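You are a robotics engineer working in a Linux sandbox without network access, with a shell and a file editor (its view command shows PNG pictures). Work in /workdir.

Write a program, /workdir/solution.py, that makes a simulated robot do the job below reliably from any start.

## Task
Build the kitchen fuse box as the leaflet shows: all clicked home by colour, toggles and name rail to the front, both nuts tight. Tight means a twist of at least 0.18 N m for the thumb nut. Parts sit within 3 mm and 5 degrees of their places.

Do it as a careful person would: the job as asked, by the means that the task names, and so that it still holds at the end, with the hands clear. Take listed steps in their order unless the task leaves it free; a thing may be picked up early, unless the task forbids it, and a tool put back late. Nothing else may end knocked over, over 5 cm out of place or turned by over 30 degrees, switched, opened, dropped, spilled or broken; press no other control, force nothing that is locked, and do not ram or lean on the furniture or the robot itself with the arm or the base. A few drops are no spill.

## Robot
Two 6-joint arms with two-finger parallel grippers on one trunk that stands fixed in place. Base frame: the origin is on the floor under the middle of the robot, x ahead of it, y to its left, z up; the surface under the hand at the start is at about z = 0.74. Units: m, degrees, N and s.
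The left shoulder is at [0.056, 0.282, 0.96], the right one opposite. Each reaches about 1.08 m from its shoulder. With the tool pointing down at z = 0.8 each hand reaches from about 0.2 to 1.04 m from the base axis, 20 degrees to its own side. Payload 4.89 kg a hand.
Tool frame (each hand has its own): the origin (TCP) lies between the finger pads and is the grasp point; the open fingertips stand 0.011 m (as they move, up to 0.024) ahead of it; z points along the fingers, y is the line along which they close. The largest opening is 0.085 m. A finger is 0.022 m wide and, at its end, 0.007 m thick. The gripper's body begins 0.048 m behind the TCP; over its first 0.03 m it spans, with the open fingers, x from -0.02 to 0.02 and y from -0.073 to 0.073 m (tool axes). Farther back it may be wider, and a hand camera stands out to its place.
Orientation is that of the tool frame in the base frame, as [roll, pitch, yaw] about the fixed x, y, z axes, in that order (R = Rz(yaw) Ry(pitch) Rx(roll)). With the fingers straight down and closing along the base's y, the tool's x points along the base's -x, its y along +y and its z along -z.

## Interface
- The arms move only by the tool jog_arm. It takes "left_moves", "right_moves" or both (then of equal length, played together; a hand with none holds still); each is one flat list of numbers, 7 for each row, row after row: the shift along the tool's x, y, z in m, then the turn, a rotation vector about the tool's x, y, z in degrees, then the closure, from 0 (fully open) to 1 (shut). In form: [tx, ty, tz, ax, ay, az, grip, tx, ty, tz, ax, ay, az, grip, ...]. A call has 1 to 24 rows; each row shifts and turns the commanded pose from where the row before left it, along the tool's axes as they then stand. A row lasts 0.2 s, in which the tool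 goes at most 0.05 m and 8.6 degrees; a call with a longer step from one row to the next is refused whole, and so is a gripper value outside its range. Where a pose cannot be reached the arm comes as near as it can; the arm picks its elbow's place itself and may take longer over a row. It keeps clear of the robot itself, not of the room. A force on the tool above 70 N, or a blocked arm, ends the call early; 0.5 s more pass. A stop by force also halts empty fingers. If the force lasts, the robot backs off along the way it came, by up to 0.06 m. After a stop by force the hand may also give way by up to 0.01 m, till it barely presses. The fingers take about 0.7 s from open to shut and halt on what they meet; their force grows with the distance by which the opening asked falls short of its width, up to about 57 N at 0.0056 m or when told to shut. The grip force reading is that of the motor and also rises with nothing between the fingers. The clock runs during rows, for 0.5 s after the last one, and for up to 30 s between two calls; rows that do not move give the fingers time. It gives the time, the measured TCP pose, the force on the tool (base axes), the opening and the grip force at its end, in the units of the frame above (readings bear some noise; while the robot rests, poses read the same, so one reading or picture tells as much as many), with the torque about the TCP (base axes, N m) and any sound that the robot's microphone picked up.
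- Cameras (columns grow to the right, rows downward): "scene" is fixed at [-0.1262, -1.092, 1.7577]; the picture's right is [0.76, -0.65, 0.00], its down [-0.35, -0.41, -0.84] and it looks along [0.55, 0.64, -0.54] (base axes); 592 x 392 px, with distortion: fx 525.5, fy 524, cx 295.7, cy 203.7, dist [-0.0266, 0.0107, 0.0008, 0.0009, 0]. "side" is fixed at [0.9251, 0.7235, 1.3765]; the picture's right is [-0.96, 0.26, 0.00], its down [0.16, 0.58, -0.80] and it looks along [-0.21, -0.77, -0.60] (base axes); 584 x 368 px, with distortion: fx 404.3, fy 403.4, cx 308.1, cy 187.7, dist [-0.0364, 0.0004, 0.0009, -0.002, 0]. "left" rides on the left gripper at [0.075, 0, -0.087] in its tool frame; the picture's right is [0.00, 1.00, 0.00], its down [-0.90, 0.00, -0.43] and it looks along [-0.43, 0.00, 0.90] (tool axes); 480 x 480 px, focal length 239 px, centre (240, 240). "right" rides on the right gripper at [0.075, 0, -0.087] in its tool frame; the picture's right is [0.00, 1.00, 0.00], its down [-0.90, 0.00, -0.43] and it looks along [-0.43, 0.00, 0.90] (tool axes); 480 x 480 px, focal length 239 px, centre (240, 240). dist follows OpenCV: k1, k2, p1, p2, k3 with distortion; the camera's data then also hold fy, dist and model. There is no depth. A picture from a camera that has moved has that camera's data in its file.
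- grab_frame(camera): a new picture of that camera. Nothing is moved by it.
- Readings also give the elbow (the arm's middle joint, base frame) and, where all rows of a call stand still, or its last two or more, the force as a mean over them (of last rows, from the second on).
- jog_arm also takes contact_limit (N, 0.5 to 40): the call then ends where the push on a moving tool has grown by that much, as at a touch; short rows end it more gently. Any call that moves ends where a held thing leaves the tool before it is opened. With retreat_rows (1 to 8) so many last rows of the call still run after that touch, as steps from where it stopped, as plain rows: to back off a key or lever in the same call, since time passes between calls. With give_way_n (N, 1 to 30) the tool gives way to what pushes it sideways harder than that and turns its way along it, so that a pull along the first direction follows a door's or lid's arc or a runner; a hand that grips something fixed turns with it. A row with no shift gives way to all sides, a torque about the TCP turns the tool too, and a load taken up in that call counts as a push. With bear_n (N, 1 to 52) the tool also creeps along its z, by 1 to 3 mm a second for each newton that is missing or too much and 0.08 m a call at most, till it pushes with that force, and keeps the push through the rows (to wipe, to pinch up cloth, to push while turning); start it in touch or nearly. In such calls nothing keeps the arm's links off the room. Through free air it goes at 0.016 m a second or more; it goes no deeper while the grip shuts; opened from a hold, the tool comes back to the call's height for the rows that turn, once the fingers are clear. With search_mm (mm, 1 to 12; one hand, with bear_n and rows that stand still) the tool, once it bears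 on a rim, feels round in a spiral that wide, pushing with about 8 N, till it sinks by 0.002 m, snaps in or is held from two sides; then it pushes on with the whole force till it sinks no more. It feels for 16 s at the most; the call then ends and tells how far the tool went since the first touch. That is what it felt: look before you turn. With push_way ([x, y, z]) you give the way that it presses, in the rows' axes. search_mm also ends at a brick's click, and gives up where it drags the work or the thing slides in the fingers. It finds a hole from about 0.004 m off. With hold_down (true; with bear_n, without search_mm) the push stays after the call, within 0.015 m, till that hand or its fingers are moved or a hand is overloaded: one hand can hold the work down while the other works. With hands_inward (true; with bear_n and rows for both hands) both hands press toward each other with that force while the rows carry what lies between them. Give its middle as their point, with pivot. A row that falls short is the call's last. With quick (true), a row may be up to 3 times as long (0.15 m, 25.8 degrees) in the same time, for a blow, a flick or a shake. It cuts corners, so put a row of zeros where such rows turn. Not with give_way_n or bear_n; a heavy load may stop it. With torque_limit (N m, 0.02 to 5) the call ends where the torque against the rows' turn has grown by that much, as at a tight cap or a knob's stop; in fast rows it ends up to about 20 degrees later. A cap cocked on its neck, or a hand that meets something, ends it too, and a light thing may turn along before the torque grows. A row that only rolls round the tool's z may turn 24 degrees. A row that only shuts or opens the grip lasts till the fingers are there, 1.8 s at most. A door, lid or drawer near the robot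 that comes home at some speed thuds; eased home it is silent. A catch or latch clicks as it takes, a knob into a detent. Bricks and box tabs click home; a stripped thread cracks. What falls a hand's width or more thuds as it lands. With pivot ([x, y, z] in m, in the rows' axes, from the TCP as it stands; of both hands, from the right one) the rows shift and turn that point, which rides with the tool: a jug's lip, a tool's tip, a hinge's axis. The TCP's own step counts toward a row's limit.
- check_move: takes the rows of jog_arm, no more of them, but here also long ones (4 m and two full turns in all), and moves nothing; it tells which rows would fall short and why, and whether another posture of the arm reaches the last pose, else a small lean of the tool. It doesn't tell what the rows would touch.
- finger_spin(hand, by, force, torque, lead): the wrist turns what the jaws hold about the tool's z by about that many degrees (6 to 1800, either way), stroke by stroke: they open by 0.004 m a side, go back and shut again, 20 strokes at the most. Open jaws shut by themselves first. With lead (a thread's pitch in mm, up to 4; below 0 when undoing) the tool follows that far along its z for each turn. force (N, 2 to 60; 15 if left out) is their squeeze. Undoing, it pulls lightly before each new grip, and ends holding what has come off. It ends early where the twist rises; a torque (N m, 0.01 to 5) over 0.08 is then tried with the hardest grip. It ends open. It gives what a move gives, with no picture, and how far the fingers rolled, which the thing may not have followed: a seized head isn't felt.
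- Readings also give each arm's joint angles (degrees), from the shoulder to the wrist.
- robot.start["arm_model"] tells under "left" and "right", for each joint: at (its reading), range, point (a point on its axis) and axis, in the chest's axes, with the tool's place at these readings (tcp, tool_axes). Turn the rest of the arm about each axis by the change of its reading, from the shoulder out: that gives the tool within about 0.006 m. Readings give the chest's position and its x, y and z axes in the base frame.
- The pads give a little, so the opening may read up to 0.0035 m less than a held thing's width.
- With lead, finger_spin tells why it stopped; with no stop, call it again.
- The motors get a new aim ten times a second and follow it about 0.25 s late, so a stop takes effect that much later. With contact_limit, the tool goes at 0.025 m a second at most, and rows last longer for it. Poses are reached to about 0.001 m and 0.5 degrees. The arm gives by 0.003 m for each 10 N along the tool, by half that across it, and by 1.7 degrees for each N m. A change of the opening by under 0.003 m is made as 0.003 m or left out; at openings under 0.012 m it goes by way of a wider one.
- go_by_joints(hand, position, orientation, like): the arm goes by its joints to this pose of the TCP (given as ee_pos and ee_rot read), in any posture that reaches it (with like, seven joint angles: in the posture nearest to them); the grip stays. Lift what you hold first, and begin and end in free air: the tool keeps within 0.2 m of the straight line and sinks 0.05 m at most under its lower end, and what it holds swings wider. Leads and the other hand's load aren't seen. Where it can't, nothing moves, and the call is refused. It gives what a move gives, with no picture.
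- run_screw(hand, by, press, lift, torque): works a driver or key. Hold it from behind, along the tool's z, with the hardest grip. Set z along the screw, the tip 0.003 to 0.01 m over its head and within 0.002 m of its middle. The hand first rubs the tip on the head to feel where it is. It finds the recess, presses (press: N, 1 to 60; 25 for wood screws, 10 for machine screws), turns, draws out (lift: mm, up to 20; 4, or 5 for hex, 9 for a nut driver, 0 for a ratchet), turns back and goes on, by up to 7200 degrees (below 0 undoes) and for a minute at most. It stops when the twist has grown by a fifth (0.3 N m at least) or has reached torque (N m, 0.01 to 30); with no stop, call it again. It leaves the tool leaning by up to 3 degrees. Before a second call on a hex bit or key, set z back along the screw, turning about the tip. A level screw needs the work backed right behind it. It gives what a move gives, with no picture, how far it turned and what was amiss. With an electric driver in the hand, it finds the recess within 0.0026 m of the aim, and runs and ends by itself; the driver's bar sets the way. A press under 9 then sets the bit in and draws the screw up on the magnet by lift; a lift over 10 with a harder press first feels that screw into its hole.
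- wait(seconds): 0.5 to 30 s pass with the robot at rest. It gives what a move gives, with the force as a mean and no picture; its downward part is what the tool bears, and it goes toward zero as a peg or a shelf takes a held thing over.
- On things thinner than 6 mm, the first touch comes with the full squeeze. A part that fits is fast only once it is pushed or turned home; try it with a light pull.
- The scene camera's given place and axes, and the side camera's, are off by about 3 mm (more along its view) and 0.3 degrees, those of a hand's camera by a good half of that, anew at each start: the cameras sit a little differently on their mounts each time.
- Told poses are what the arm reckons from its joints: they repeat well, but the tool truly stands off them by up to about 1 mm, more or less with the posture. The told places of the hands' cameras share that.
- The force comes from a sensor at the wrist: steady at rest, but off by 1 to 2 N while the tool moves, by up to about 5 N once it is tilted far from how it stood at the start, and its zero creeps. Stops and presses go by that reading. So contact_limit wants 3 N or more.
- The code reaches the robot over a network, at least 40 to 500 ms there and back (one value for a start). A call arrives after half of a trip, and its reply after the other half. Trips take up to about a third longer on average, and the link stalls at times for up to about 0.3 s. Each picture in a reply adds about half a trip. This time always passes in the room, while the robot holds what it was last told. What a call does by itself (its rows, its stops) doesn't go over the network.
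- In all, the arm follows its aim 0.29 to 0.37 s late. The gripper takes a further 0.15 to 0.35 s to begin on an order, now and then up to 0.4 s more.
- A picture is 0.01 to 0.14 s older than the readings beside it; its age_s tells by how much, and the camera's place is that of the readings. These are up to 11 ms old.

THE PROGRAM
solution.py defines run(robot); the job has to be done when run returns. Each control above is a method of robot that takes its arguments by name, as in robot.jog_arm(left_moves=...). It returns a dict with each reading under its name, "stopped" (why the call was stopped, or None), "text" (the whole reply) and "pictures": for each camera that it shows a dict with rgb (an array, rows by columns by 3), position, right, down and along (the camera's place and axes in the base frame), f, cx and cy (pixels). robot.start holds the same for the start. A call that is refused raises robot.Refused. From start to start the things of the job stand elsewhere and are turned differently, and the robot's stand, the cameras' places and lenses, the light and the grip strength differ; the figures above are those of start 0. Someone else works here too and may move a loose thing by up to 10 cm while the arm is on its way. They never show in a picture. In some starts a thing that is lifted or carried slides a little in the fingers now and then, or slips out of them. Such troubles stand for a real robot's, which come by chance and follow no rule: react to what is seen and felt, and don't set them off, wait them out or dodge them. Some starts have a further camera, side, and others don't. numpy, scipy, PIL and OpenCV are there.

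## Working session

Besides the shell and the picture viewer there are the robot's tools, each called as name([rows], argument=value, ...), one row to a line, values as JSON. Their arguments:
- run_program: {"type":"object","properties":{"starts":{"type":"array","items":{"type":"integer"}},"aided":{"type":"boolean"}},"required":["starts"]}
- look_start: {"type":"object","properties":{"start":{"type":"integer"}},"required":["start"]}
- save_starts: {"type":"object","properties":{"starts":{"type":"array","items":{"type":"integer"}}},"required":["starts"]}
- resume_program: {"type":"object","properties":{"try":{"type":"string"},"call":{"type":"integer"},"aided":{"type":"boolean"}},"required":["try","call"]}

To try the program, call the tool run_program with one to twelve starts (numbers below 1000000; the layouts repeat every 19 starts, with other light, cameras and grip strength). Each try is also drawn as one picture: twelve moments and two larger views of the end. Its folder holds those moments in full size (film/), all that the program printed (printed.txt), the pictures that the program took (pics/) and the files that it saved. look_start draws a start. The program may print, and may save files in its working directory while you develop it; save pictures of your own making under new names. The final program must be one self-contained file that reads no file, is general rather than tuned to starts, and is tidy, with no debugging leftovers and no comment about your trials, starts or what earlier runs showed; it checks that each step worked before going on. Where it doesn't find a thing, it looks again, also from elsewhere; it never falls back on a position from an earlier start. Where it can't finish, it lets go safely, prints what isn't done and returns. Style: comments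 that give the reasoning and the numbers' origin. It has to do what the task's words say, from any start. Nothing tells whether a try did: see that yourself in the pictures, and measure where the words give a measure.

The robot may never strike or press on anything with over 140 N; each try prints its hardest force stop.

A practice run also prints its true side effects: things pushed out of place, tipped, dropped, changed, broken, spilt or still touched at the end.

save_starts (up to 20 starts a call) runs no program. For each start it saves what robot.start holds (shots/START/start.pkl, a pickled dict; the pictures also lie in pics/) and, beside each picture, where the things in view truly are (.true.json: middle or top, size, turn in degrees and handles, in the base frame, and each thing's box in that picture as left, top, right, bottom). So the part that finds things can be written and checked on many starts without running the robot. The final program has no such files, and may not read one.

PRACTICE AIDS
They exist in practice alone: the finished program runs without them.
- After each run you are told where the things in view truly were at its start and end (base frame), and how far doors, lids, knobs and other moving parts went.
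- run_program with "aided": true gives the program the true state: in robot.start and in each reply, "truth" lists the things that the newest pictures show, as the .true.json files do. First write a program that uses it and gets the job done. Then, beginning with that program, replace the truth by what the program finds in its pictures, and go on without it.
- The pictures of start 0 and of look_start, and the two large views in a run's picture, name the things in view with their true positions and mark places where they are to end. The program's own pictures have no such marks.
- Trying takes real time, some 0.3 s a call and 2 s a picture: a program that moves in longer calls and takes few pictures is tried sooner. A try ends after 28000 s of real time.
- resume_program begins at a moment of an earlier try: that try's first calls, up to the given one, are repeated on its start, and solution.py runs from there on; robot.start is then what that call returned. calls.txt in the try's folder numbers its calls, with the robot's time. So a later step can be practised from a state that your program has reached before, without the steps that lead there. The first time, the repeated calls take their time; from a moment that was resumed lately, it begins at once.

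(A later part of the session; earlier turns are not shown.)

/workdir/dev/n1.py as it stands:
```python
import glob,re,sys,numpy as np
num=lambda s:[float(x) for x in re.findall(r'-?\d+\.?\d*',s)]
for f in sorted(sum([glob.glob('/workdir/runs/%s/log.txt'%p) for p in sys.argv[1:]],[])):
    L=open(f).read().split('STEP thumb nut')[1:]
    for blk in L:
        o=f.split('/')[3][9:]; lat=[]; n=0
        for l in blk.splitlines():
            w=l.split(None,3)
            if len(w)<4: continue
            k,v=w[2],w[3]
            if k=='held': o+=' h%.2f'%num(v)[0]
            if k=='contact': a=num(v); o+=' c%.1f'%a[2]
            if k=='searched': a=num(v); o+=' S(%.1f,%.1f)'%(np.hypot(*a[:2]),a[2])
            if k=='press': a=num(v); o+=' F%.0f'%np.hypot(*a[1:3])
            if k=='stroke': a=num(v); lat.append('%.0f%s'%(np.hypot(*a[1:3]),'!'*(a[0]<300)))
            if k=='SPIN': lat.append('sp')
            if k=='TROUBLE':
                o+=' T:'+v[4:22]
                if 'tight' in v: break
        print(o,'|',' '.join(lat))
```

run_program(starts=[346,347,348,349,350,351,352,353,354,355,356,357])

```text
start 346: the program ran to its end; ended at 867 s after 379 calls; force stops 0; side effects: none; picture: runs/024_start346/film.png
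truly, at the start (base frame, m): fuse box cover middle [0.895, 0.227, 0.787], turned -90.0 degrees; earth leakage switch middle [0.661, -0.361, 0.769], turned -177.0 degrees; hob breaker middle [0.885, -0.38, 0.787], turned -90.0 degrees; appliance breaker middle [0.755, -0.32, 0.787], turned -90.0 degrees; appliance breaker middle [0.885, -0.24, 0.787], turned -90.0 degrees; socket breaker middle [0.755, -0.425, 0.787], turned -90.0 degrees; socket breaker middle [0.885, -0.31, 0.787], turned -90.0 degrees; light breaker middle [0.755, -0.372, 0.787], turned -90.0 degrees; neutral bar middle [0.925, -0.084, 0.758], turned -106.0 degrees; earth bar middle [0.931, 0.031, 0.758], turned 63.0 degrees; comb busbar middle [0.726, 0.265, 0.774], turned -90.0 degrees; thumb nut middle [0.705, 0.14, 0.758], turned -90.0 degrees; thumb nut middle [0.765, 0.14, 0.758], turned -90.0 degrees; fuse box base middle [0.805, -0.05, 0.8], turned -90.0 degrees; wiring board middle [0.835, -0.05, 0.756], turned -90.0 degrees
truly, at the end (base frame, m): fuse box cover middle [0.802, -0.05, 0.814], turned -89.0 degrees; earth leakage switch middle [0.802, 0.005, 0.814], turned -89.0 degrees; hob breaker middle [0.803, -0.022, 0.814], turned -90.0 degrees; appliance breaker middle [0.803, -0.058, 0.814], turned -89.0 degrees; appliance breaker middle [0.803, -0.04, 0.814], turned -89.0 degrees; socket breaker middle [0.804, -0.094, 0.814], turned -89.0 degrees; socket breaker middle [0.804, -0.076, 0.814], turned -89.0 degrees; light breaker middle [0.804, -0.112, 0.814], turned -89.0 degrees; neutral bar middle [0.862, -0.003, 0.788], turned -89.0 degrees; earth bar middle [0.863, -0.093, 0.788], turned 91.0 degrees; comb busbar middle [0.762, -0.049, 0.824], turned -89.0 degrees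; thumb nut middle [0.805, -0.149, 0.845], turned -117.0 degrees; thumb nut middle [0.802, 0.051, 0.845], turned -104.0 degrees
The fuse box is built.

start 347: the program ran to its end; ended at 1005 s after 417 calls; force stops 0; side effects: none; picture: runs/024_start347/film.png
truly, at the start (base frame, m): fuse box cover middle [0.795, 0.377, 0.787], turned -90.0 degrees; earth leakage switch middle [0.844, 0.134, 0.769], turned -134.0 degrees; hob breaker middle [0.785, -0.23, 0.787], turned -90.0 degrees; appliance breaker middle [0.655, -0.17, 0.787], turned -90.0 degrees; appliance breaker middle [0.785, -0.09, 0.787], turned -90.0 degrees; socket breaker middle [0.655, -0.275, 0.787], turned -90.0 degrees; socket breaker middle [0.785, -0.16, 0.787], turned -90.0 degrees; light breaker middle [0.655, -0.222, 0.787], turned -90.0 degrees; neutral bar middle [0.868, 0.033, 0.758], turned 83.0 degrees; earth bar middle [0.903, 0.262, 0.758], turned 100.0 degrees; comb busbar middle [0.626, 0.415, 0.774], turned -90.0 degrees; thumb nut middle [0.605, 0.29, 0.758], turned -90.0 degrees; thumb nut middle [0.665, 0.29, 0.758], turned -90.0 degrees; fuse box base middle [0.705, 0.1, 0.8], turned -90.0 degrees; wiring board middle [0.735, 0.1, 0.756], turned -90.0 degrees
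truly, at the end (base frame, m): fuse box cover middle [0.707, 0.097, 0.814], turned -90.0 degrees; earth leakage switch middle [0.706, 0.153, 0.814], turned -90.0 degrees; hob breaker middle [0.706, 0.126, 0.814], turned -90.0 degrees; appliance breaker middle [0.706, 0.09, 0.814], turned -90.0 degrees; appliance breaker middle [0.706, 0.108, 0.814], turned -90.0 degrees; socket breaker middle [0.706, 0.054, 0.814], turned -90.0 degrees; socket breaker middle [0.706, 0.072, 0.814], turned -90.0 degrees; light breaker middle [0.706, 0.036, 0.814], turned -90.0 degrees; neutral bar middle [0.765, 0.144, 0.788], turned 90.0 degrees; earth bar middle [0.765, 0.054, 0.788], turned 90.0 degrees; comb busbar middle [0.665, 0.098, 0.824], turned -90.0 degrees; thumb nut middle [0.706, -0.001, 0.845], turned -173.0 degrees; thumb nut middle [0.706, 0.199, 0.845], turned -95.0 degrees
Trying again: the earth leakage switch has left the fingers
Trying again: the blue breaker has left the fingers
The fuse box is built.

start 348: the program ran to its end; ended at 1199 s after 502 calls; force stops 0; side effects: none; picture: runs/024_start348/film.png
truly, at the start (base frame, m): fuse box cover middle [0.745, 0.227, 0.787], turned -90.0 degrees; earth leakage switch middle [0.521, -0.296, 0.769], turned 168.0 degrees; hob breaker middle [0.735, -0.38, 0.787], turned -90.0 degrees; appliance breaker middle [0.605, -0.32, 0.787], turned -90.0 degrees; appliance breaker middle [0.735, -0.24, 0.787], turned -90.0 degrees; socket breaker middle [0.605, -0.425, 0.787], turned -90.0 degrees; socket breaker middle [0.735, -0.31, 0.787], turned -90.0 degrees; light breaker middle [0.605, -0.372, 0.787], turned -90.0 degrees; neutral bar middle [0.786, -0.121, 0.758], turned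 94.0 degrees; earth bar middle [0.51, -0.048, 0.757], turned 53.0 degrees; comb busbar middle [0.576, 0.265, 0.774], turned -90.0 degrees; thumb nut middle [0.555, 0.14, 0.758], turned -90.0 degrees; thumb nut middle [0.607, 0.133, 0.758], turned -143.0 degrees; fuse box base middle [0.655, -0.05, 0.8], turned -90.0 degrees; wiring board middle [0.685, -0.05, 0.756], turned -90.0 degrees
truly, at the end (base frame, m): fuse box cover middle [0.655, -0.048, 0.814], turned -90.0 degrees; earth leakage switch middle [0.655, 0.005, 0.814], turned -90.0 degrees; hob breaker middle [0.655, -0.022, 0.814], turned -90.0 degrees; appliance breaker middle [0.655, -0.058, 0.814], turned -90.0 degrees; appliance breaker middle [0.655, -0.04, 0.814], turned -90.0 degrees; socket breaker middle [0.655, -0.094, 0.814], turned -89.0 degrees; socket breaker middle [0.655, -0.076, 0.814], turned -90.0 degrees; light breaker middle [0.655, -0.112, 0.814], turned -90.0 degrees; neutral bar middle [0.714, -0.004, 0.788], turned 90.0 degrees; earth bar middle [0.714, -0.094, 0.788], turned 90.0 degrees; comb busbar middle [0.614, -0.049, 0.824], turned -90.0 degrees; thumb nut middle [0.655, 0.051, 0.845], turned -96.0 degrees; thumb nut middle [0.655, -0.149, 0.845], turned -154.0 degrees
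Trying again: the neutral bar has left the fingers
Trying again: things round the earth leakage switch are not as they were seen
Trying again: things round the earth leakage switch are not as they were seen
Trying again: the earth leakage switch has left the fingers
Trying again: the busbar has left the fingers
Trying again: the right hand was stopped on its way: stopped in row 18 (right hand): the held thing left the tool; the commanded pose is now the measured one
Trying again: the fingers have missed the busbar
The fuse box is built.

start 349: the program ran to its end; ended at 913 s after 393 calls; force stops 0; side effects: none; picture: runs/024_start349/film.png
truly, at the start (base frame, m): fuse box cover middle [0.895, 0.377, 0.787], turned -90.0 degrees; earth leakage switch middle [0.78, -0.095, 0.769], turned -161.0 degrees; hob breaker middle [0.885, -0.23, 0.787], turned -90.0 degrees; appliance breaker middle [0.755, -0.17, 0.787], turned -90.0 degrees; appliance breaker middle [0.885, -0.09, 0.787], turned -90.0 degrees; socket breaker middle [0.755, -0.275, 0.787], turned -90.0 degrees; socket breaker middle [0.885, -0.16, 0.787], turned -90.0 degrees; light breaker middle [0.755, -0.222, 0.787], turned -90.0 degrees; neutral bar middle [0.974, 0.02, 0.758], turned 161.0 degrees; earth bar middle [0.959, 0.217, 0.758], turned 169.0 degrees; comb busbar middle [0.726, 0.415, 0.774], turned -90.0 degrees; thumb nut middle [0.705, 0.29, 0.758], turned -90.0 degrees; thumb nut middle [0.765, 0.29, 0.758], turned -90.0 degrees; fuse box base middle [0.805, 0.1, 0.8], turned -90.0 degrees
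truly, at the end (base frame, m): fuse box cover middle [0.807, 0.1, 0.814], turned -90.0 degrees; earth leakage switch middle [0.806, 0.154, 0.814], turned -90.0 degrees; hob breaker middle [0.806, 0.127, 0.814], turned -90.0 degrees; appliance breaker middle [0.805, 0.091, 0.814], turned -90.0 degrees; appliance breaker middle [0.806, 0.109, 0.814], turned -90.0 degrees; socket breaker middle [0.805, 0.055, 0.814], turned -90.0 degrees; socket breaker middle [0.805, 0.073, 0.814], turned -90.0 degrees; light breaker middle [0.805, 0.037, 0.814], turned -91.0 degrees; neutral bar middle [0.865, 0.145, 0.788], turned -90.0 degrees; earth bar middle [0.864, 0.055, 0.788], turned 90.0 degrees; comb busbar middle [0.765, 0.1, 0.824], turned -90.0 degrees; thumb nut middle [0.805, 0.0, 0.845], turned -128.0 degrees; thumb nut middle [0.806, 0.2, 0.845], turned -116.0 degrees
Trying again: things round the earth bar are not as they were seen
The fuse box is built.

start 350: the program ran to its end; ended at 913 s after 371 calls; force stops 0; side effects: none; picture: runs/024_start350/film.png
truly, at the start (base frame, m): fuse box cover middle [0.795, 0.327, 0.787], turned -90.0 degrees; earth leakage switch middle [0.596, -0.113, 0.769], turned 109.0 degrees; hob breaker middle [0.785, -0.28, 0.787], turned -90.0 degrees; appliance breaker middle [0.655, -0.22, 0.787], turned -90.0 degrees; appliance breaker middle [0.785, -0.14, 0.787], turned -90.0 degrees; socket breaker middle [0.655, -0.325, 0.787], turned -90.0 degrees; socket breaker middle [0.785, -0.21, 0.787], turned -90.0 degrees; light breaker middle [0.655, -0.272, 0.787], turned -90.0 degrees; neutral bar middle [0.871, -0.111, 0.758], turned 48.0 degrees; earth bar middle [0.824, 0.074, 0.758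], turned 83.0 degrees; comb busbar middle [0.626, 0.365, 0.774], turned -90.0 degrees; thumb nut middle [0.605, 0.24, 0.758], turned -90.0 degrees; thumb nut middle [0.665, 0.24, 0.758], turned -90.0 degrees; fuse box base middle [0.705, 0.05, 0.8], turned -90.0 degrees
truly, at the end (base frame, m): fuse box cover middle [0.707, 0.049, 0.814], turned -90.0 degrees; earth leakage switch middle [0.705, 0.103, 0.814], turned -89.0 degrees; hob breaker middle [0.705, 0.076, 0.814], turned -90.0 degrees; appliance breaker middle [0.705, 0.04, 0.814], turned -89.0 degrees; appliance breaker middle [0.705, 0.058, 0.814], turned -89.0 degrees; socket breaker middle [0.705, 0.004, 0.814], turned -90.0 degrees; socket breaker middle [0.705, 0.022, 0.814], turned -90.0 degrees; light breaker middle [0.705, -0.014, 0.814], turned -90.0 degrees; neutral bar middle [0.764, 0.094, 0.788], turned -90.0 degrees; earth bar middle [0.764, 0.004, 0.788], turned -90.0 degrees; comb busbar middle [0.665, 0.048, 0.824], turned -90.0 degrees; thumb nut middle [0.705, -0.051, 0.845], turned -94.0 degrees; thumb nut middle [0.705, 0.149, 0.845], turned -95.0 degrees
The fuse box is built.

start 351: the program ran to its end; ended at 1270 s after 486 calls; force stops 0; side effects: none; picture: runs/024_start351/film.png
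truly, at the start (base frame, m): fuse box cover middle [0.945, 0.177, 0.787], turned -90.0 degrees; earth leakage switch middle [0.747, -0.269, 0.769], turned 84.0 degrees; hob breaker middle [0.935, -0.43, 0.787], turned -90.0 degrees; appliance breaker middle [0.805, -0.37, 0.787], turned -90.0 degrees; appliance breaker middle [0.935, -0.29, 0.787], turned -90.0 degrees; socket breaker middle [0.805, -0.475, 0.787], turned -90.0 degrees; socket breaker middle [0.935, -0.36, 0.787], turned -90.0 degrees; light breaker middle [0.805, -0.422, 0.787], turned -90.0 degrees; neutral bar middle [0.989, -0.259, 0.758], turned -2.0 degrees; earth bar middle [1.044, -0.067, 0.758], turned 118.0 degrees; comb busbar middle [0.776, 0.215, 0.774], turned -90.0 degrees; thumb nut middle [0.755, 0.09, 0.758], turned -90.0 degrees; thumb nut middle [0.815, 0.09, 0.758], turned -90.0 degrees
truly, at the end (base frame, m): fuse box cover middle [0.856, -0.101, 0.814], turned -90.0 degrees; earth leakage switch middle [0.856, -0.046, 0.814], turned -90.0 degrees; hob breaker middle [0.856, -0.073, 0.814], turned -90.0 degrees; appliance breaker middle [0.855, -0.109, 0.814], turned -90.0 degrees; appliance breaker middle [0.855, -0.091, 0.814], turned -90.0 degrees; socket breaker middle [0.855, -0.145, 0.814], turned -90.0 degrees; socket breaker middle [0.855, -0.127, 0.814], turned -90.0 degrees; light breaker middle [0.855, -0.163, 0.814], turned -90.0 degrees; neutral bar middle [0.915, -0.055, 0.788], turned -90.0 degrees; earth bar middle [0.914, -0.145, 0.788], turned 90.0 degrees; comb busbar middle [0.814, -0.1, 0.824], turned -90.0 degrees; thumb nut middle [0.855, -0.2, 0.845], turned -140.0 degrees; thumb nut middle [0.856, 0.0, 0.845], turned -109.0 degrees
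Trying again: the neutral bar has left the fingers
Trying again: things round the neutral bar are not as they were seen
Trying again: the neutral bar has left the fingers
Trying again: the earth bar has left the fingers
Trying again: the earth leakage switch has left the fingers
Trying again: the red breaker has left the fingers
Trying again: the red breaker has left the fingers
The fuse box is built.

start 352: the program ran to its end; ended at 920 s after 404 calls; force stops 0; side effects: none; picture: runs/024_start352/film.png
truly, at the start (base frame, m): fuse box cover middle [0.745, 0.327, 0.787], turned -90.0 degrees; earth leakage switch middle [0.602, -0.145, 0.769], turned 38.0 degrees; hob breaker middle [0.735, -0.28, 0.787], turned -90.0 degrees; appliance breaker middle [0.605, -0.22, 0.787], turned -90.0 degrees; appliance breaker middle [0.735, -0.14, 0.787], turned -90.0 degrees; socket breaker middle [0.605, -0.325, 0.787], turned -90.0 degrees; socket breaker middle [0.735, -0.21, 0.787], turned -90.0 degrees; light breaker middle [0.605, -0.272, 0.787], turned -90.0 degrees; neutral bar middle [0.832, -0.031, 0.758], turned 55.0 degrees; earth bar middle [0.83, 0.072, 0.758], turned -9.0 degrees; comb busbar middle [0.576, 0.365, 0.774], turned -90.0 degrees; thumb nut middle [0.555, 0.24, 0.758], turned -90.0 degrees; thumb nut middle [0.615, 0.24, 0.758], turned -90.0 degrees; fuse box base middle [0.655, 0.05, 0.8], turned -90.0 degrees; wiring board middle [0.685, 0.05, 0.756], turned -90.0 degrees
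truly, at the end (base frame, m): fuse box cover middle [0.657, 0.049, 0.814], turned -90.0 degrees; earth leakage switch middle [0.656, 0.105, 0.814], turned -91.0 degrees; hob breaker middle [0.656, 0.078, 0.814], turned -90.0 degrees; appliance breaker middle [0.656, 0.042, 0.814], turned -90.0 degrees; appliance breaker middle [0.656, 0.06, 0.814], turned -90.0 degrees; socket breaker middle [0.656, 0.006, 0.814], turned -90.0 degrees; socket breaker middle [0.656, 0.024, 0.814], turned -90.0 degrees; light breaker middle [0.656, -0.012, 0.814], turned -90.0 degrees; neutral bar middle [0.715, 0.096, 0.788], turned -90.0 degrees; earth bar middle [0.715, 0.006, 0.788], turned -90.0 degrees; comb busbar middle [0.615, 0.051, 0.824], turned -90.0 degrees; thumb nut middle [0.656, -0.049, 0.845], turned -58.0 degrees; thumb nut middle [0.656, 0.151, 0.845], turned -96.0 degrees
Trying again: the neutral bar has left the fingers
Trying again: things round the earth leakage switch are not as they were seen
Trying again: the thumb nut has left the fingers
The fuse box is built.

start 353: the program ran to its end; ended at 834 s after 372 calls; force stops 0; side effects: none; picture: runs/024_start353/film.png
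truly, at the start (base frame, m): fuse box cover middle [0.745, 0.327, 0.787], turned -90.0 degrees; earth leakage switch middle [0.506, -0.033, 0.767], turned 180.0 degrees; hob breaker middle [0.735, -0.28, 0.787], turned -90.0 degrees; appliance breaker middle [0.605, -0.22, 0.787], turned -90.0 degrees; appliance breaker middle [0.735, -0.14, 0.787], turned -90.0 degrees; socket breaker middle [0.605, -0.325, 0.787], turned -90.0 degrees; socket breaker middle [0.735, -0.21, 0.787], turned -90.0 degrees; light breaker middle [0.605, -0.272, 0.787], turned -90.0 degrees; neutral bar middle [0.824, 0.032, 0.758], turned 177.0 degrees; earth bar middle [0.835, 0.088, 0.758], turned 48.0 degrees; comb busbar middle [0.576, 0.365, 0.774], turned -90.0 degrees; thumb nut middle [0.555, 0.24, 0.758], turned -90.0 degrees; thumb nut middle [0.615, 0.24, 0.758], turned -90.0 degrees; fuse box base middle [0.655, 0.05, 0.8], turned -90.0 degrees; wiring board middle [0.685, 0.05, 0.756], turned -90.0 degrees; hinged side panel middle [0.85, -0.68, 0.927], turned 87.0 degrees
truly, at the end (base frame, m): fuse box cover middle [0.656, 0.051, 0.814], turned -90.0 degrees; earth leakage switch middle [0.656, 0.104, 0.814], turned -90.0 degrees; hob breaker middle [0.656, 0.077, 0.814], turned -90.0 degrees; appliance breaker middle [0.656, 0.041, 0.814], turned -90.0 degrees; appliance breaker middle [0.656, 0.059, 0.814], turned -90.0 degrees; socket breaker middle [0.656, 0.005, 0.814], turned -90.0 degrees; socket breaker middle [0.656, 0.023, 0.814], turned -90.0 degrees; light breaker middle [0.656, -0.013, 0.814], turned -90.0 degrees; neutral bar middle [0.715, 0.096, 0.788], turned 90.0 degrees; earth bar middle [0.715, 0.006, 0.788], turned 90.0 degrees; comb busbar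 middle [0.615, 0.05, 0.824], turned -90.0 degrees; thumb nut middle [0.656, -0.05, 0.845], turned -156.0 degrees; thumb nut middle [0.656, 0.15, 0.845], turned -99.0 degrees
The fuse box is built.

start 354: the program ran to its end; ended at 1058 s after 455 calls; force stops 0; side effects: none; picture: runs/024_start354/film.png
truly, at the start (base frame, m): fuse box cover middle [0.895, 0.327, 0.787], turned -90.0 degrees; earth leakage switch middle [0.755, -0.15, 0.787], turned -90.0 degrees; hob breaker middle [0.885, -0.28, 0.787], turned -90.0 degrees; appliance breaker middle [0.755, -0.22, 0.787], turned -90.0 degrees; appliance breaker middle [0.885, -0.14, 0.787], turned -90.0 degrees; socket breaker middle [0.755, -0.325, 0.787], turned -90.0 degrees; socket breaker middle [0.885, -0.21, 0.787], turned -90.0 degrees; light breaker middle [0.755, -0.272, 0.787], turned -90.0 degrees; neutral bar middle [0.962, 0.016, 0.758], turned -176.0 degrees; earth bar middle [0.68, 0.134, 0.758], turned 71.0 degrees; comb busbar middle [0.726, 0.365, 0.774], turned -90.0 degrees; thumb nut middle [0.705, 0.24, 0.758], turned -90.0 degrees; thumb nut middle [0.776, 0.242, 0.758], turned -15.0 degrees
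truly, at the end (base frame, m): fuse box cover middle [0.803, 0.049, 0.814], turned -90.0 degrees; earth leakage switch middle [0.805, 0.104, 0.814], turned -90.0 degrees; hob breaker middle [0.805, 0.077, 0.814], turned -90.0 degrees; appliance breaker middle [0.805, 0.041, 0.814], turned -90.0 degrees; appliance breaker middle [0.805, 0.059, 0.814], turned -90.0 degrees; socket breaker middle [0.805, 0.005, 0.814], turned -90.0 degrees; socket breaker middle [0.805, 0.023, 0.814], turned -90.0 degrees; light breaker middle [0.805, -0.013, 0.814], turned -90.0 degrees; neutral bar middle [0.864, 0.095, 0.788], turned 90.0 degrees; earth bar middle [0.864, 0.005, 0.788], turned 90.0 degrees; comb busbar middle [0.764, 0.05, 0.824], turned -90.0 degrees; thumb nut middle [0.805, -0.05, 0.845], turned -175.0 degrees; thumb nut middle [0.805, 0.15, 0.845], turned -17.0 degrees
Trying again: the earth bar does not go home
Trying again: the grey breaker has left the fingers
Trying again: the thumb nut has left the fingers
The fuse box is built.

start 355: the program ran to its end; ended at 1207 s after 496 calls; force stops 0; side effects: none; picture: runs/024_start355/film.png
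truly, at the start (base frame, m): fuse box cover middle [0.895, 0.277, 0.787], turned -90.0 degrees; earth leakage switch middle [0.755, -0.2, 0.787], turned -90.0 degrees; hob breaker middle [0.885, -0.33, 0.787], turned -90.0 degrees; appliance breaker middle [0.755, -0.27, 0.787], turned -90.0 degrees; appliance breaker middle [0.885, -0.19, 0.787], turned -90.0 degrees; socket breaker middle [0.755, -0.375, 0.787], turned -90.0 degrees; socket breaker middle [0.885, -0.26, 0.787], turned -90.0 degrees; light breaker middle [0.755, -0.322, 0.787], turned -90.0 degrees; neutral bar middle [0.957, -0.032, 0.758], turned 19.0 degrees; earth bar middle [0.952, 0.091, 0.758], turned 87.0 degrees; comb busbar middle [0.726, 0.315, 0.774], turned -90.0 degrees; thumb nut middle [0.705, 0.19, 0.758], turned -90.0 degrees; thumb nut middle [0.765, 0.174, 0.758], turned -74.0 degrees; fuse box base middle [0.805, 0.0, 0.8], turned -90.0 degrees
truly, at the end (base frame, m): fuse box cover middle [0.803, -0.001, 0.814], turned -90.0 degrees; earth leakage switch middle [0.804, 0.054, 0.814], turned -90.0 degrees; hob breaker middle [0.804, 0.027, 0.814], turned -90.0 degrees; appliance breaker middle [0.804, -0.009, 0.814], turned -90.0 degrees; appliance breaker middle [0.804, 0.009, 0.814], turned -90.0 degrees; socket breaker middle [0.804, -0.045, 0.814], turned -90.0 degrees; socket breaker middle [0.804, -0.027, 0.814], turned -90.0 degrees; light breaker middle [0.804, -0.063, 0.814], turned -90.0 degrees; neutral bar middle [0.863, 0.045, 0.788], turned 90.0 degrees; earth bar middle [0.863, -0.045, 0.788], turned 90.0 degrees; comb busbar middle [0.763, 0.0, 0.824], turned -90.0 degrees; thumb nut middle [0.804, -0.1, 0.845], turned 5.0 degrees; thumb nut middle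 [0.804, 0.1, 0.845], turned -98.0 degrees
Trying again: the neutral bar has left the fingers
Trying again: the earth bar has left the fingers
Trying again: the grey breaker has left the fingers
Trying again: the thumb nut has left the fingers
Trying again: the nut has to be turned over
The fuse box is built.

start 356: the program ran to its end; ended at 860 s after 372 calls; force stops 0; side effects: none; picture: runs/024_start356/film.png
truly, at the start (base frame, m): fuse box cover middle [0.795, 0.327, 0.787], turned -90.0 degrees; earth leakage switch middle [0.879, -0.266, 0.769], turned -83.0 degrees; hob breaker middle [0.785, -0.28, 0.787], turned -90.0 degrees; appliance breaker middle [0.655, -0.22, 0.787], turned -90.0 degrees; appliance breaker middle [0.785, -0.14, 0.787], turned -90.0 degrees; socket breaker middle [0.655, -0.325, 0.787], turned -90.0 degrees; socket breaker middle [0.785, -0.21, 0.787], turned -90.0 degrees; light breaker middle [0.655, -0.272, 0.787], turned -90.0 degrees; neutral bar middle [0.867, -0.146, 0.758], turned 119.0 degrees; earth bar middle [0.838, 0.104, 0.758], turned -111.0 degrees; comb busbar middle [0.626, 0.365, 0.774], turned -90.0 degrees; thumb nut middle [0.605, 0.24, 0.758], turned -90.0 degrees; thumb nut middle [0.665, 0.24, 0.758], turned -90.0 degrees; fuse box base middle [0.705, 0.05, 0.8], turned -90.0 degrees; wiring board middle [0.735, 0.05, 0.756], turned -90.0 degrees
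truly, at the end (base frame, m): fuse box cover middle [0.707, 0.05, 0.814], turned -90.0 degrees; earth leakage switch middle [0.706, 0.104, 0.814], turned -90.0 degrees; hob breaker middle [0.706, 0.077, 0.814], turned -90.0 degrees; appliance breaker middle [0.706, 0.041, 0.814], turned -89.0 degrees; appliance breaker middle [0.706, 0.059, 0.814], turned -90.0 degrees; socket breaker middle [0.706, 0.005, 0.814], turned -90.0 degrees; socket breaker middle [0.706, 0.023, 0.814], turned -90.0 degrees; light breaker middle [0.706, -0.013, 0.814], turned -90.0 degrees; neutral bar middle [0.765, 0.095, 0.788], turned -90.0 degrees; earth bar middle [0.765, 0.005, 0.788], turned 90.0 degrees; comb busbar middle [0.665, 0.05, 0.824], turned -90.0 degrees; thumb nut middle [0.706, -0.05, 0.845], turned -95.0 degrees; thumb nut middle [0.706, 0.15, 0.845], turned -95.0 degrees
The fuse box is built.

start 357: the program ran to its end; ended at 998 s after 373 calls; force stops 0; side effects: none; picture: runs/024_start357/film.png
truly, at the start (base frame, m): fuse box cover middle [0.895, 0.177, 0.787], turned -90.0 degrees; earth leakage switch middle [0.737, -0.318, 0.769], turned -117.0 degrees; hob breaker middle [0.885, -0.43, 0.787], turned -90.0 degrees; appliance breaker middle [0.755, -0.37, 0.787], turned -90.0 degrees; appliance breaker middle [0.885, -0.29, 0.787], turned -90.0 degrees; socket breaker middle [0.755, -0.475, 0.787], turned -90.0 degrees; socket breaker middle [0.885, -0.36, 0.787], turned -90.0 degrees; light breaker middle [0.755, -0.422, 0.787], turned -90.0 degrees; neutral bar middle [0.977, -0.261, 0.758], turned 101.0 degrees; earth bar middle [0.973, -0.047, 0.758], turned -12.0 degrees; comb busbar middle [0.726, 0.215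, 0.774], turned -90.0 degrees; thumb nut middle [0.705, 0.09, 0.758], turned -90.0 degrees; thumb nut middle [0.763, 0.104, 0.758], turned 171.0 degrees; fuse box base middle [0.805, -0.1, 0.8], turned -90.0 degrees; wiring board middle [0.835, -0.1, 0.756], turned -90.0 degrees
truly, at the end (base frame, m): fuse box cover middle [0.805, -0.1, 0.814], turned -90.0 degrees; earth leakage switch middle [0.806, -0.046, 0.814], turned -90.0 degrees; hob breaker middle [0.805, -0.073, 0.814], turned -90.0 degrees; appliance breaker middle [0.805, -0.109, 0.814], turned -90.0 degrees; appliance breaker middle [0.805, -0.091, 0.814], turned -90.0 degrees; socket breaker middle [0.805, -0.145, 0.814], turned -91.0 degrees; socket breaker middle [0.805, -0.127, 0.814], turned -90.0 degrees; light breaker middle [0.805, -0.163, 0.814], turned -90.0 degrees; neutral bar middle [0.864, -0.055, 0.788], turned 90.0 degrees; earth bar middle [0.864, -0.145, 0.788], turned -90.0 degrees; comb busbar middle [0.765, -0.1, 0.824], turned -90.0 degrees; thumb nut middle [0.805, -0.2, 0.845], turned -133.0 degrees; thumb nut middle [0.806, 0.0, 0.845], turned 109.0 degrees
Trying again: the earth leakage switch has left the fingers
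The fuse box is built.
```

```bash
cd /workdir && ls && cat dev/final.sh && cat dev/lg.sh && wc -l solution.py src/*.py && diff -rq src src_024
```

```text
__pycache__
dev
pics
runs
shots
solution.py
src
src_013
src_016
src_017
src_020
src_021
src_024
src_pre
start0
tmp
#!/bin/bash
# clean build: all of src without the dev lines -> solution.py
cd /workdir; cat src/*.py | grep -v '#D$' > ${1:-solution.py}
#!/bin/bash
# lg.sh run [from-t] [to-t] [grep -v pattern]
sed '/Traceback/,$d' /workdir/runs/$1/log.txt | awk -v a=${2:-0} -v b=${3:-9999} '$1>=a && $1<=b' | grep -Ev "${4:-XXXX}" | sed -E 's/ +/ /g; s/\[ /[/g; s/ \]/]/g; s/^ //; s/\.[0-9] c[0-9]+//; s/-0\.([] ])/0\1/g; s/([0-9])\.([] ])/\1\2/g; s/(\.[0-9])[0-9]([] ][^a-z0-9]|\])/\1\2/g; s/stopped in row//; s/; the commanded pose is now the measured one//' | cut -c1-170
  2401 solution.py
   141 src/a_geom.py
   181 src/b_parts.py
   154 src/c_arm.py
   294 src/d_motion.py
   547 src/e_vision.py
   196 src/f_plan.py
   306 src/g_world.py
   537 src/h_job.py
  4757 total
```

```bash
cd /workdir && export OMP_NUM_THREADS=1 OPENBLAS_NUM_THREADS=1 && ls runs | tail -15 && python dev/n1.py '024_*' | tail -40
```

```text
023_start336
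023_start344
023_start345
024_start346
024_start347
024_start348
024_start349
024_start350
024_start351
024_start352
024_start353
024_start354
024_start355
024_start356
024_start357
346 h0.52 h0.52 c10.7 F1 F1 F2 S(4.6,4.8) F4 | 1 1 1 1 1 1 sp
346 h0.66 h0.66 c5.9 F1 F2 F1 F1 | 1 1 2 1 1 2 sp
347 h0.56 h0.58 c4.4 F1 F1 F2 F2 | 6 4 4 4 4 3 sp
347 h0.46 h0.48 c4.7 F1 F2 F2 F2 | 4 3 3 3 4 1 sp
348 h0.51 h0.53 c5.1 F1 F2 F1 F2 | 3 3 3 1 2 1 sp
348 h0.67 h0.67 c6.0 F6 F3 F2 F4 | 1 1 0 1 1 0 sp
349 h0.68 h0.71 c7.5 F0 F2 F1 S(1.6,5.9) F1 | 4 1 3 0 0 1 sp
349 h0.43 h0.44 c10.1 F1 F2 F2 S(1.1,5.2) F0 | 4 0 1 0 0 1 sp
350 h0.74 h0.76 c9.2 F1 F2 F1 F4 | 3 3 2 3 3 4 sp
350 h0.77 h0.75 c9.6 F1 F2 F4 F2 | 4 5 4 4 1 3 sp
351 h0.50 h0.50 c5.3 F5 F1 F1 F1 | 0 1 1 1 1 1 sp
351 h0.75 h0.80 c8.5 F0 F3 F2 F2 | 4 2 2 4 2 2 sp
352 h0.71 h0.74 c10.1 F1 F3 F3 F2 | 4 2 1 1 2 1 sp
352 T:thumb nut has left h0.50 h0.48 c9.6 F3 F2 F2 F1 | 3 0 4 1 0 0 sp
353 h0.70 h0.72 c5.5 F2 F3 F2 F1 | 1 1 1 0 0 1 sp
353 h0.44 h0.44 c7.8 F1 F2 F2 F2 | 1 1 1 0 0 0 sp
354 h0.56 h0.60 c10.0 F2 F2 F2 F2 | 0 1 1 1 1 0 sp
354 T:thumb nut has left h0.45 h0.43 c10.7 F1 F2 F3 F2 | 3 4 1 2 1 1 sp
355 h0.46 h0.46 c8.4 F1 F1 F1 F1 | 2 2 1 1 1 2 sp
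355 T:thumb nut has left h0.58 h0.56 c-0.8 F1 F3 F1 F2 T:nut has to be turn h0.32 h0.33 c9.7 F1 F2 F2 S(0.8,4.6) F1 | 1 2 3 2 2 2 sp
356 h0.64 h0.66 c10.1 F1 F2 F1 F2 | 4 3 1 1 0 4 sp
356 h0.71 h0.69 c10.2 F2 F1 F2 F4 | 0 3 1 1 1 1 sp
357 h0.74 h0.80 c5.4 F1 F1 F1 S(1.3,5.0) F3 | 4 3 4 2 2 3 sp
357 h0.70 h0.72 c5.4 F2 F1 F3 F3 | 3 2 4 2 1 1 sp
```

```bash
cd /workdir && dev/final.sh && python dev/lint.py solution.py; cmp solution.py tmp/solution_024.py && echo same; cat runs/024_start348/printed.txt | cut -c1-200 | head -40; ls runs/024_start348
```

```text
unused def run 2318
2327 lines; longest 120 ; over 140: 0 ; over 120: 0
comment? 1293 """The same from several poses. A slight tilt, as on a rail, is easily missed, so a doubtful best tries some."""
same
Trying again: the neutral bar has left the fingers
Trying again: things round the earth leakage switch are not as they were seen
Trying again: things round the earth leakage switch are not as they were seen
Trying again: the earth leakage switch has left the fingers
Trying again: the busbar has left the fingers
Trying again: the right hand was stopped on its way: stopped in row 18 (right hand): the held thing left the tool; the commanded pose is now the measured one
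Trying again: the fingers have missed the busbar
The fuse box is built.
calls.txt
film
film.png
log.txt
notes.pkl
pics
printed.txt
solution.py
```

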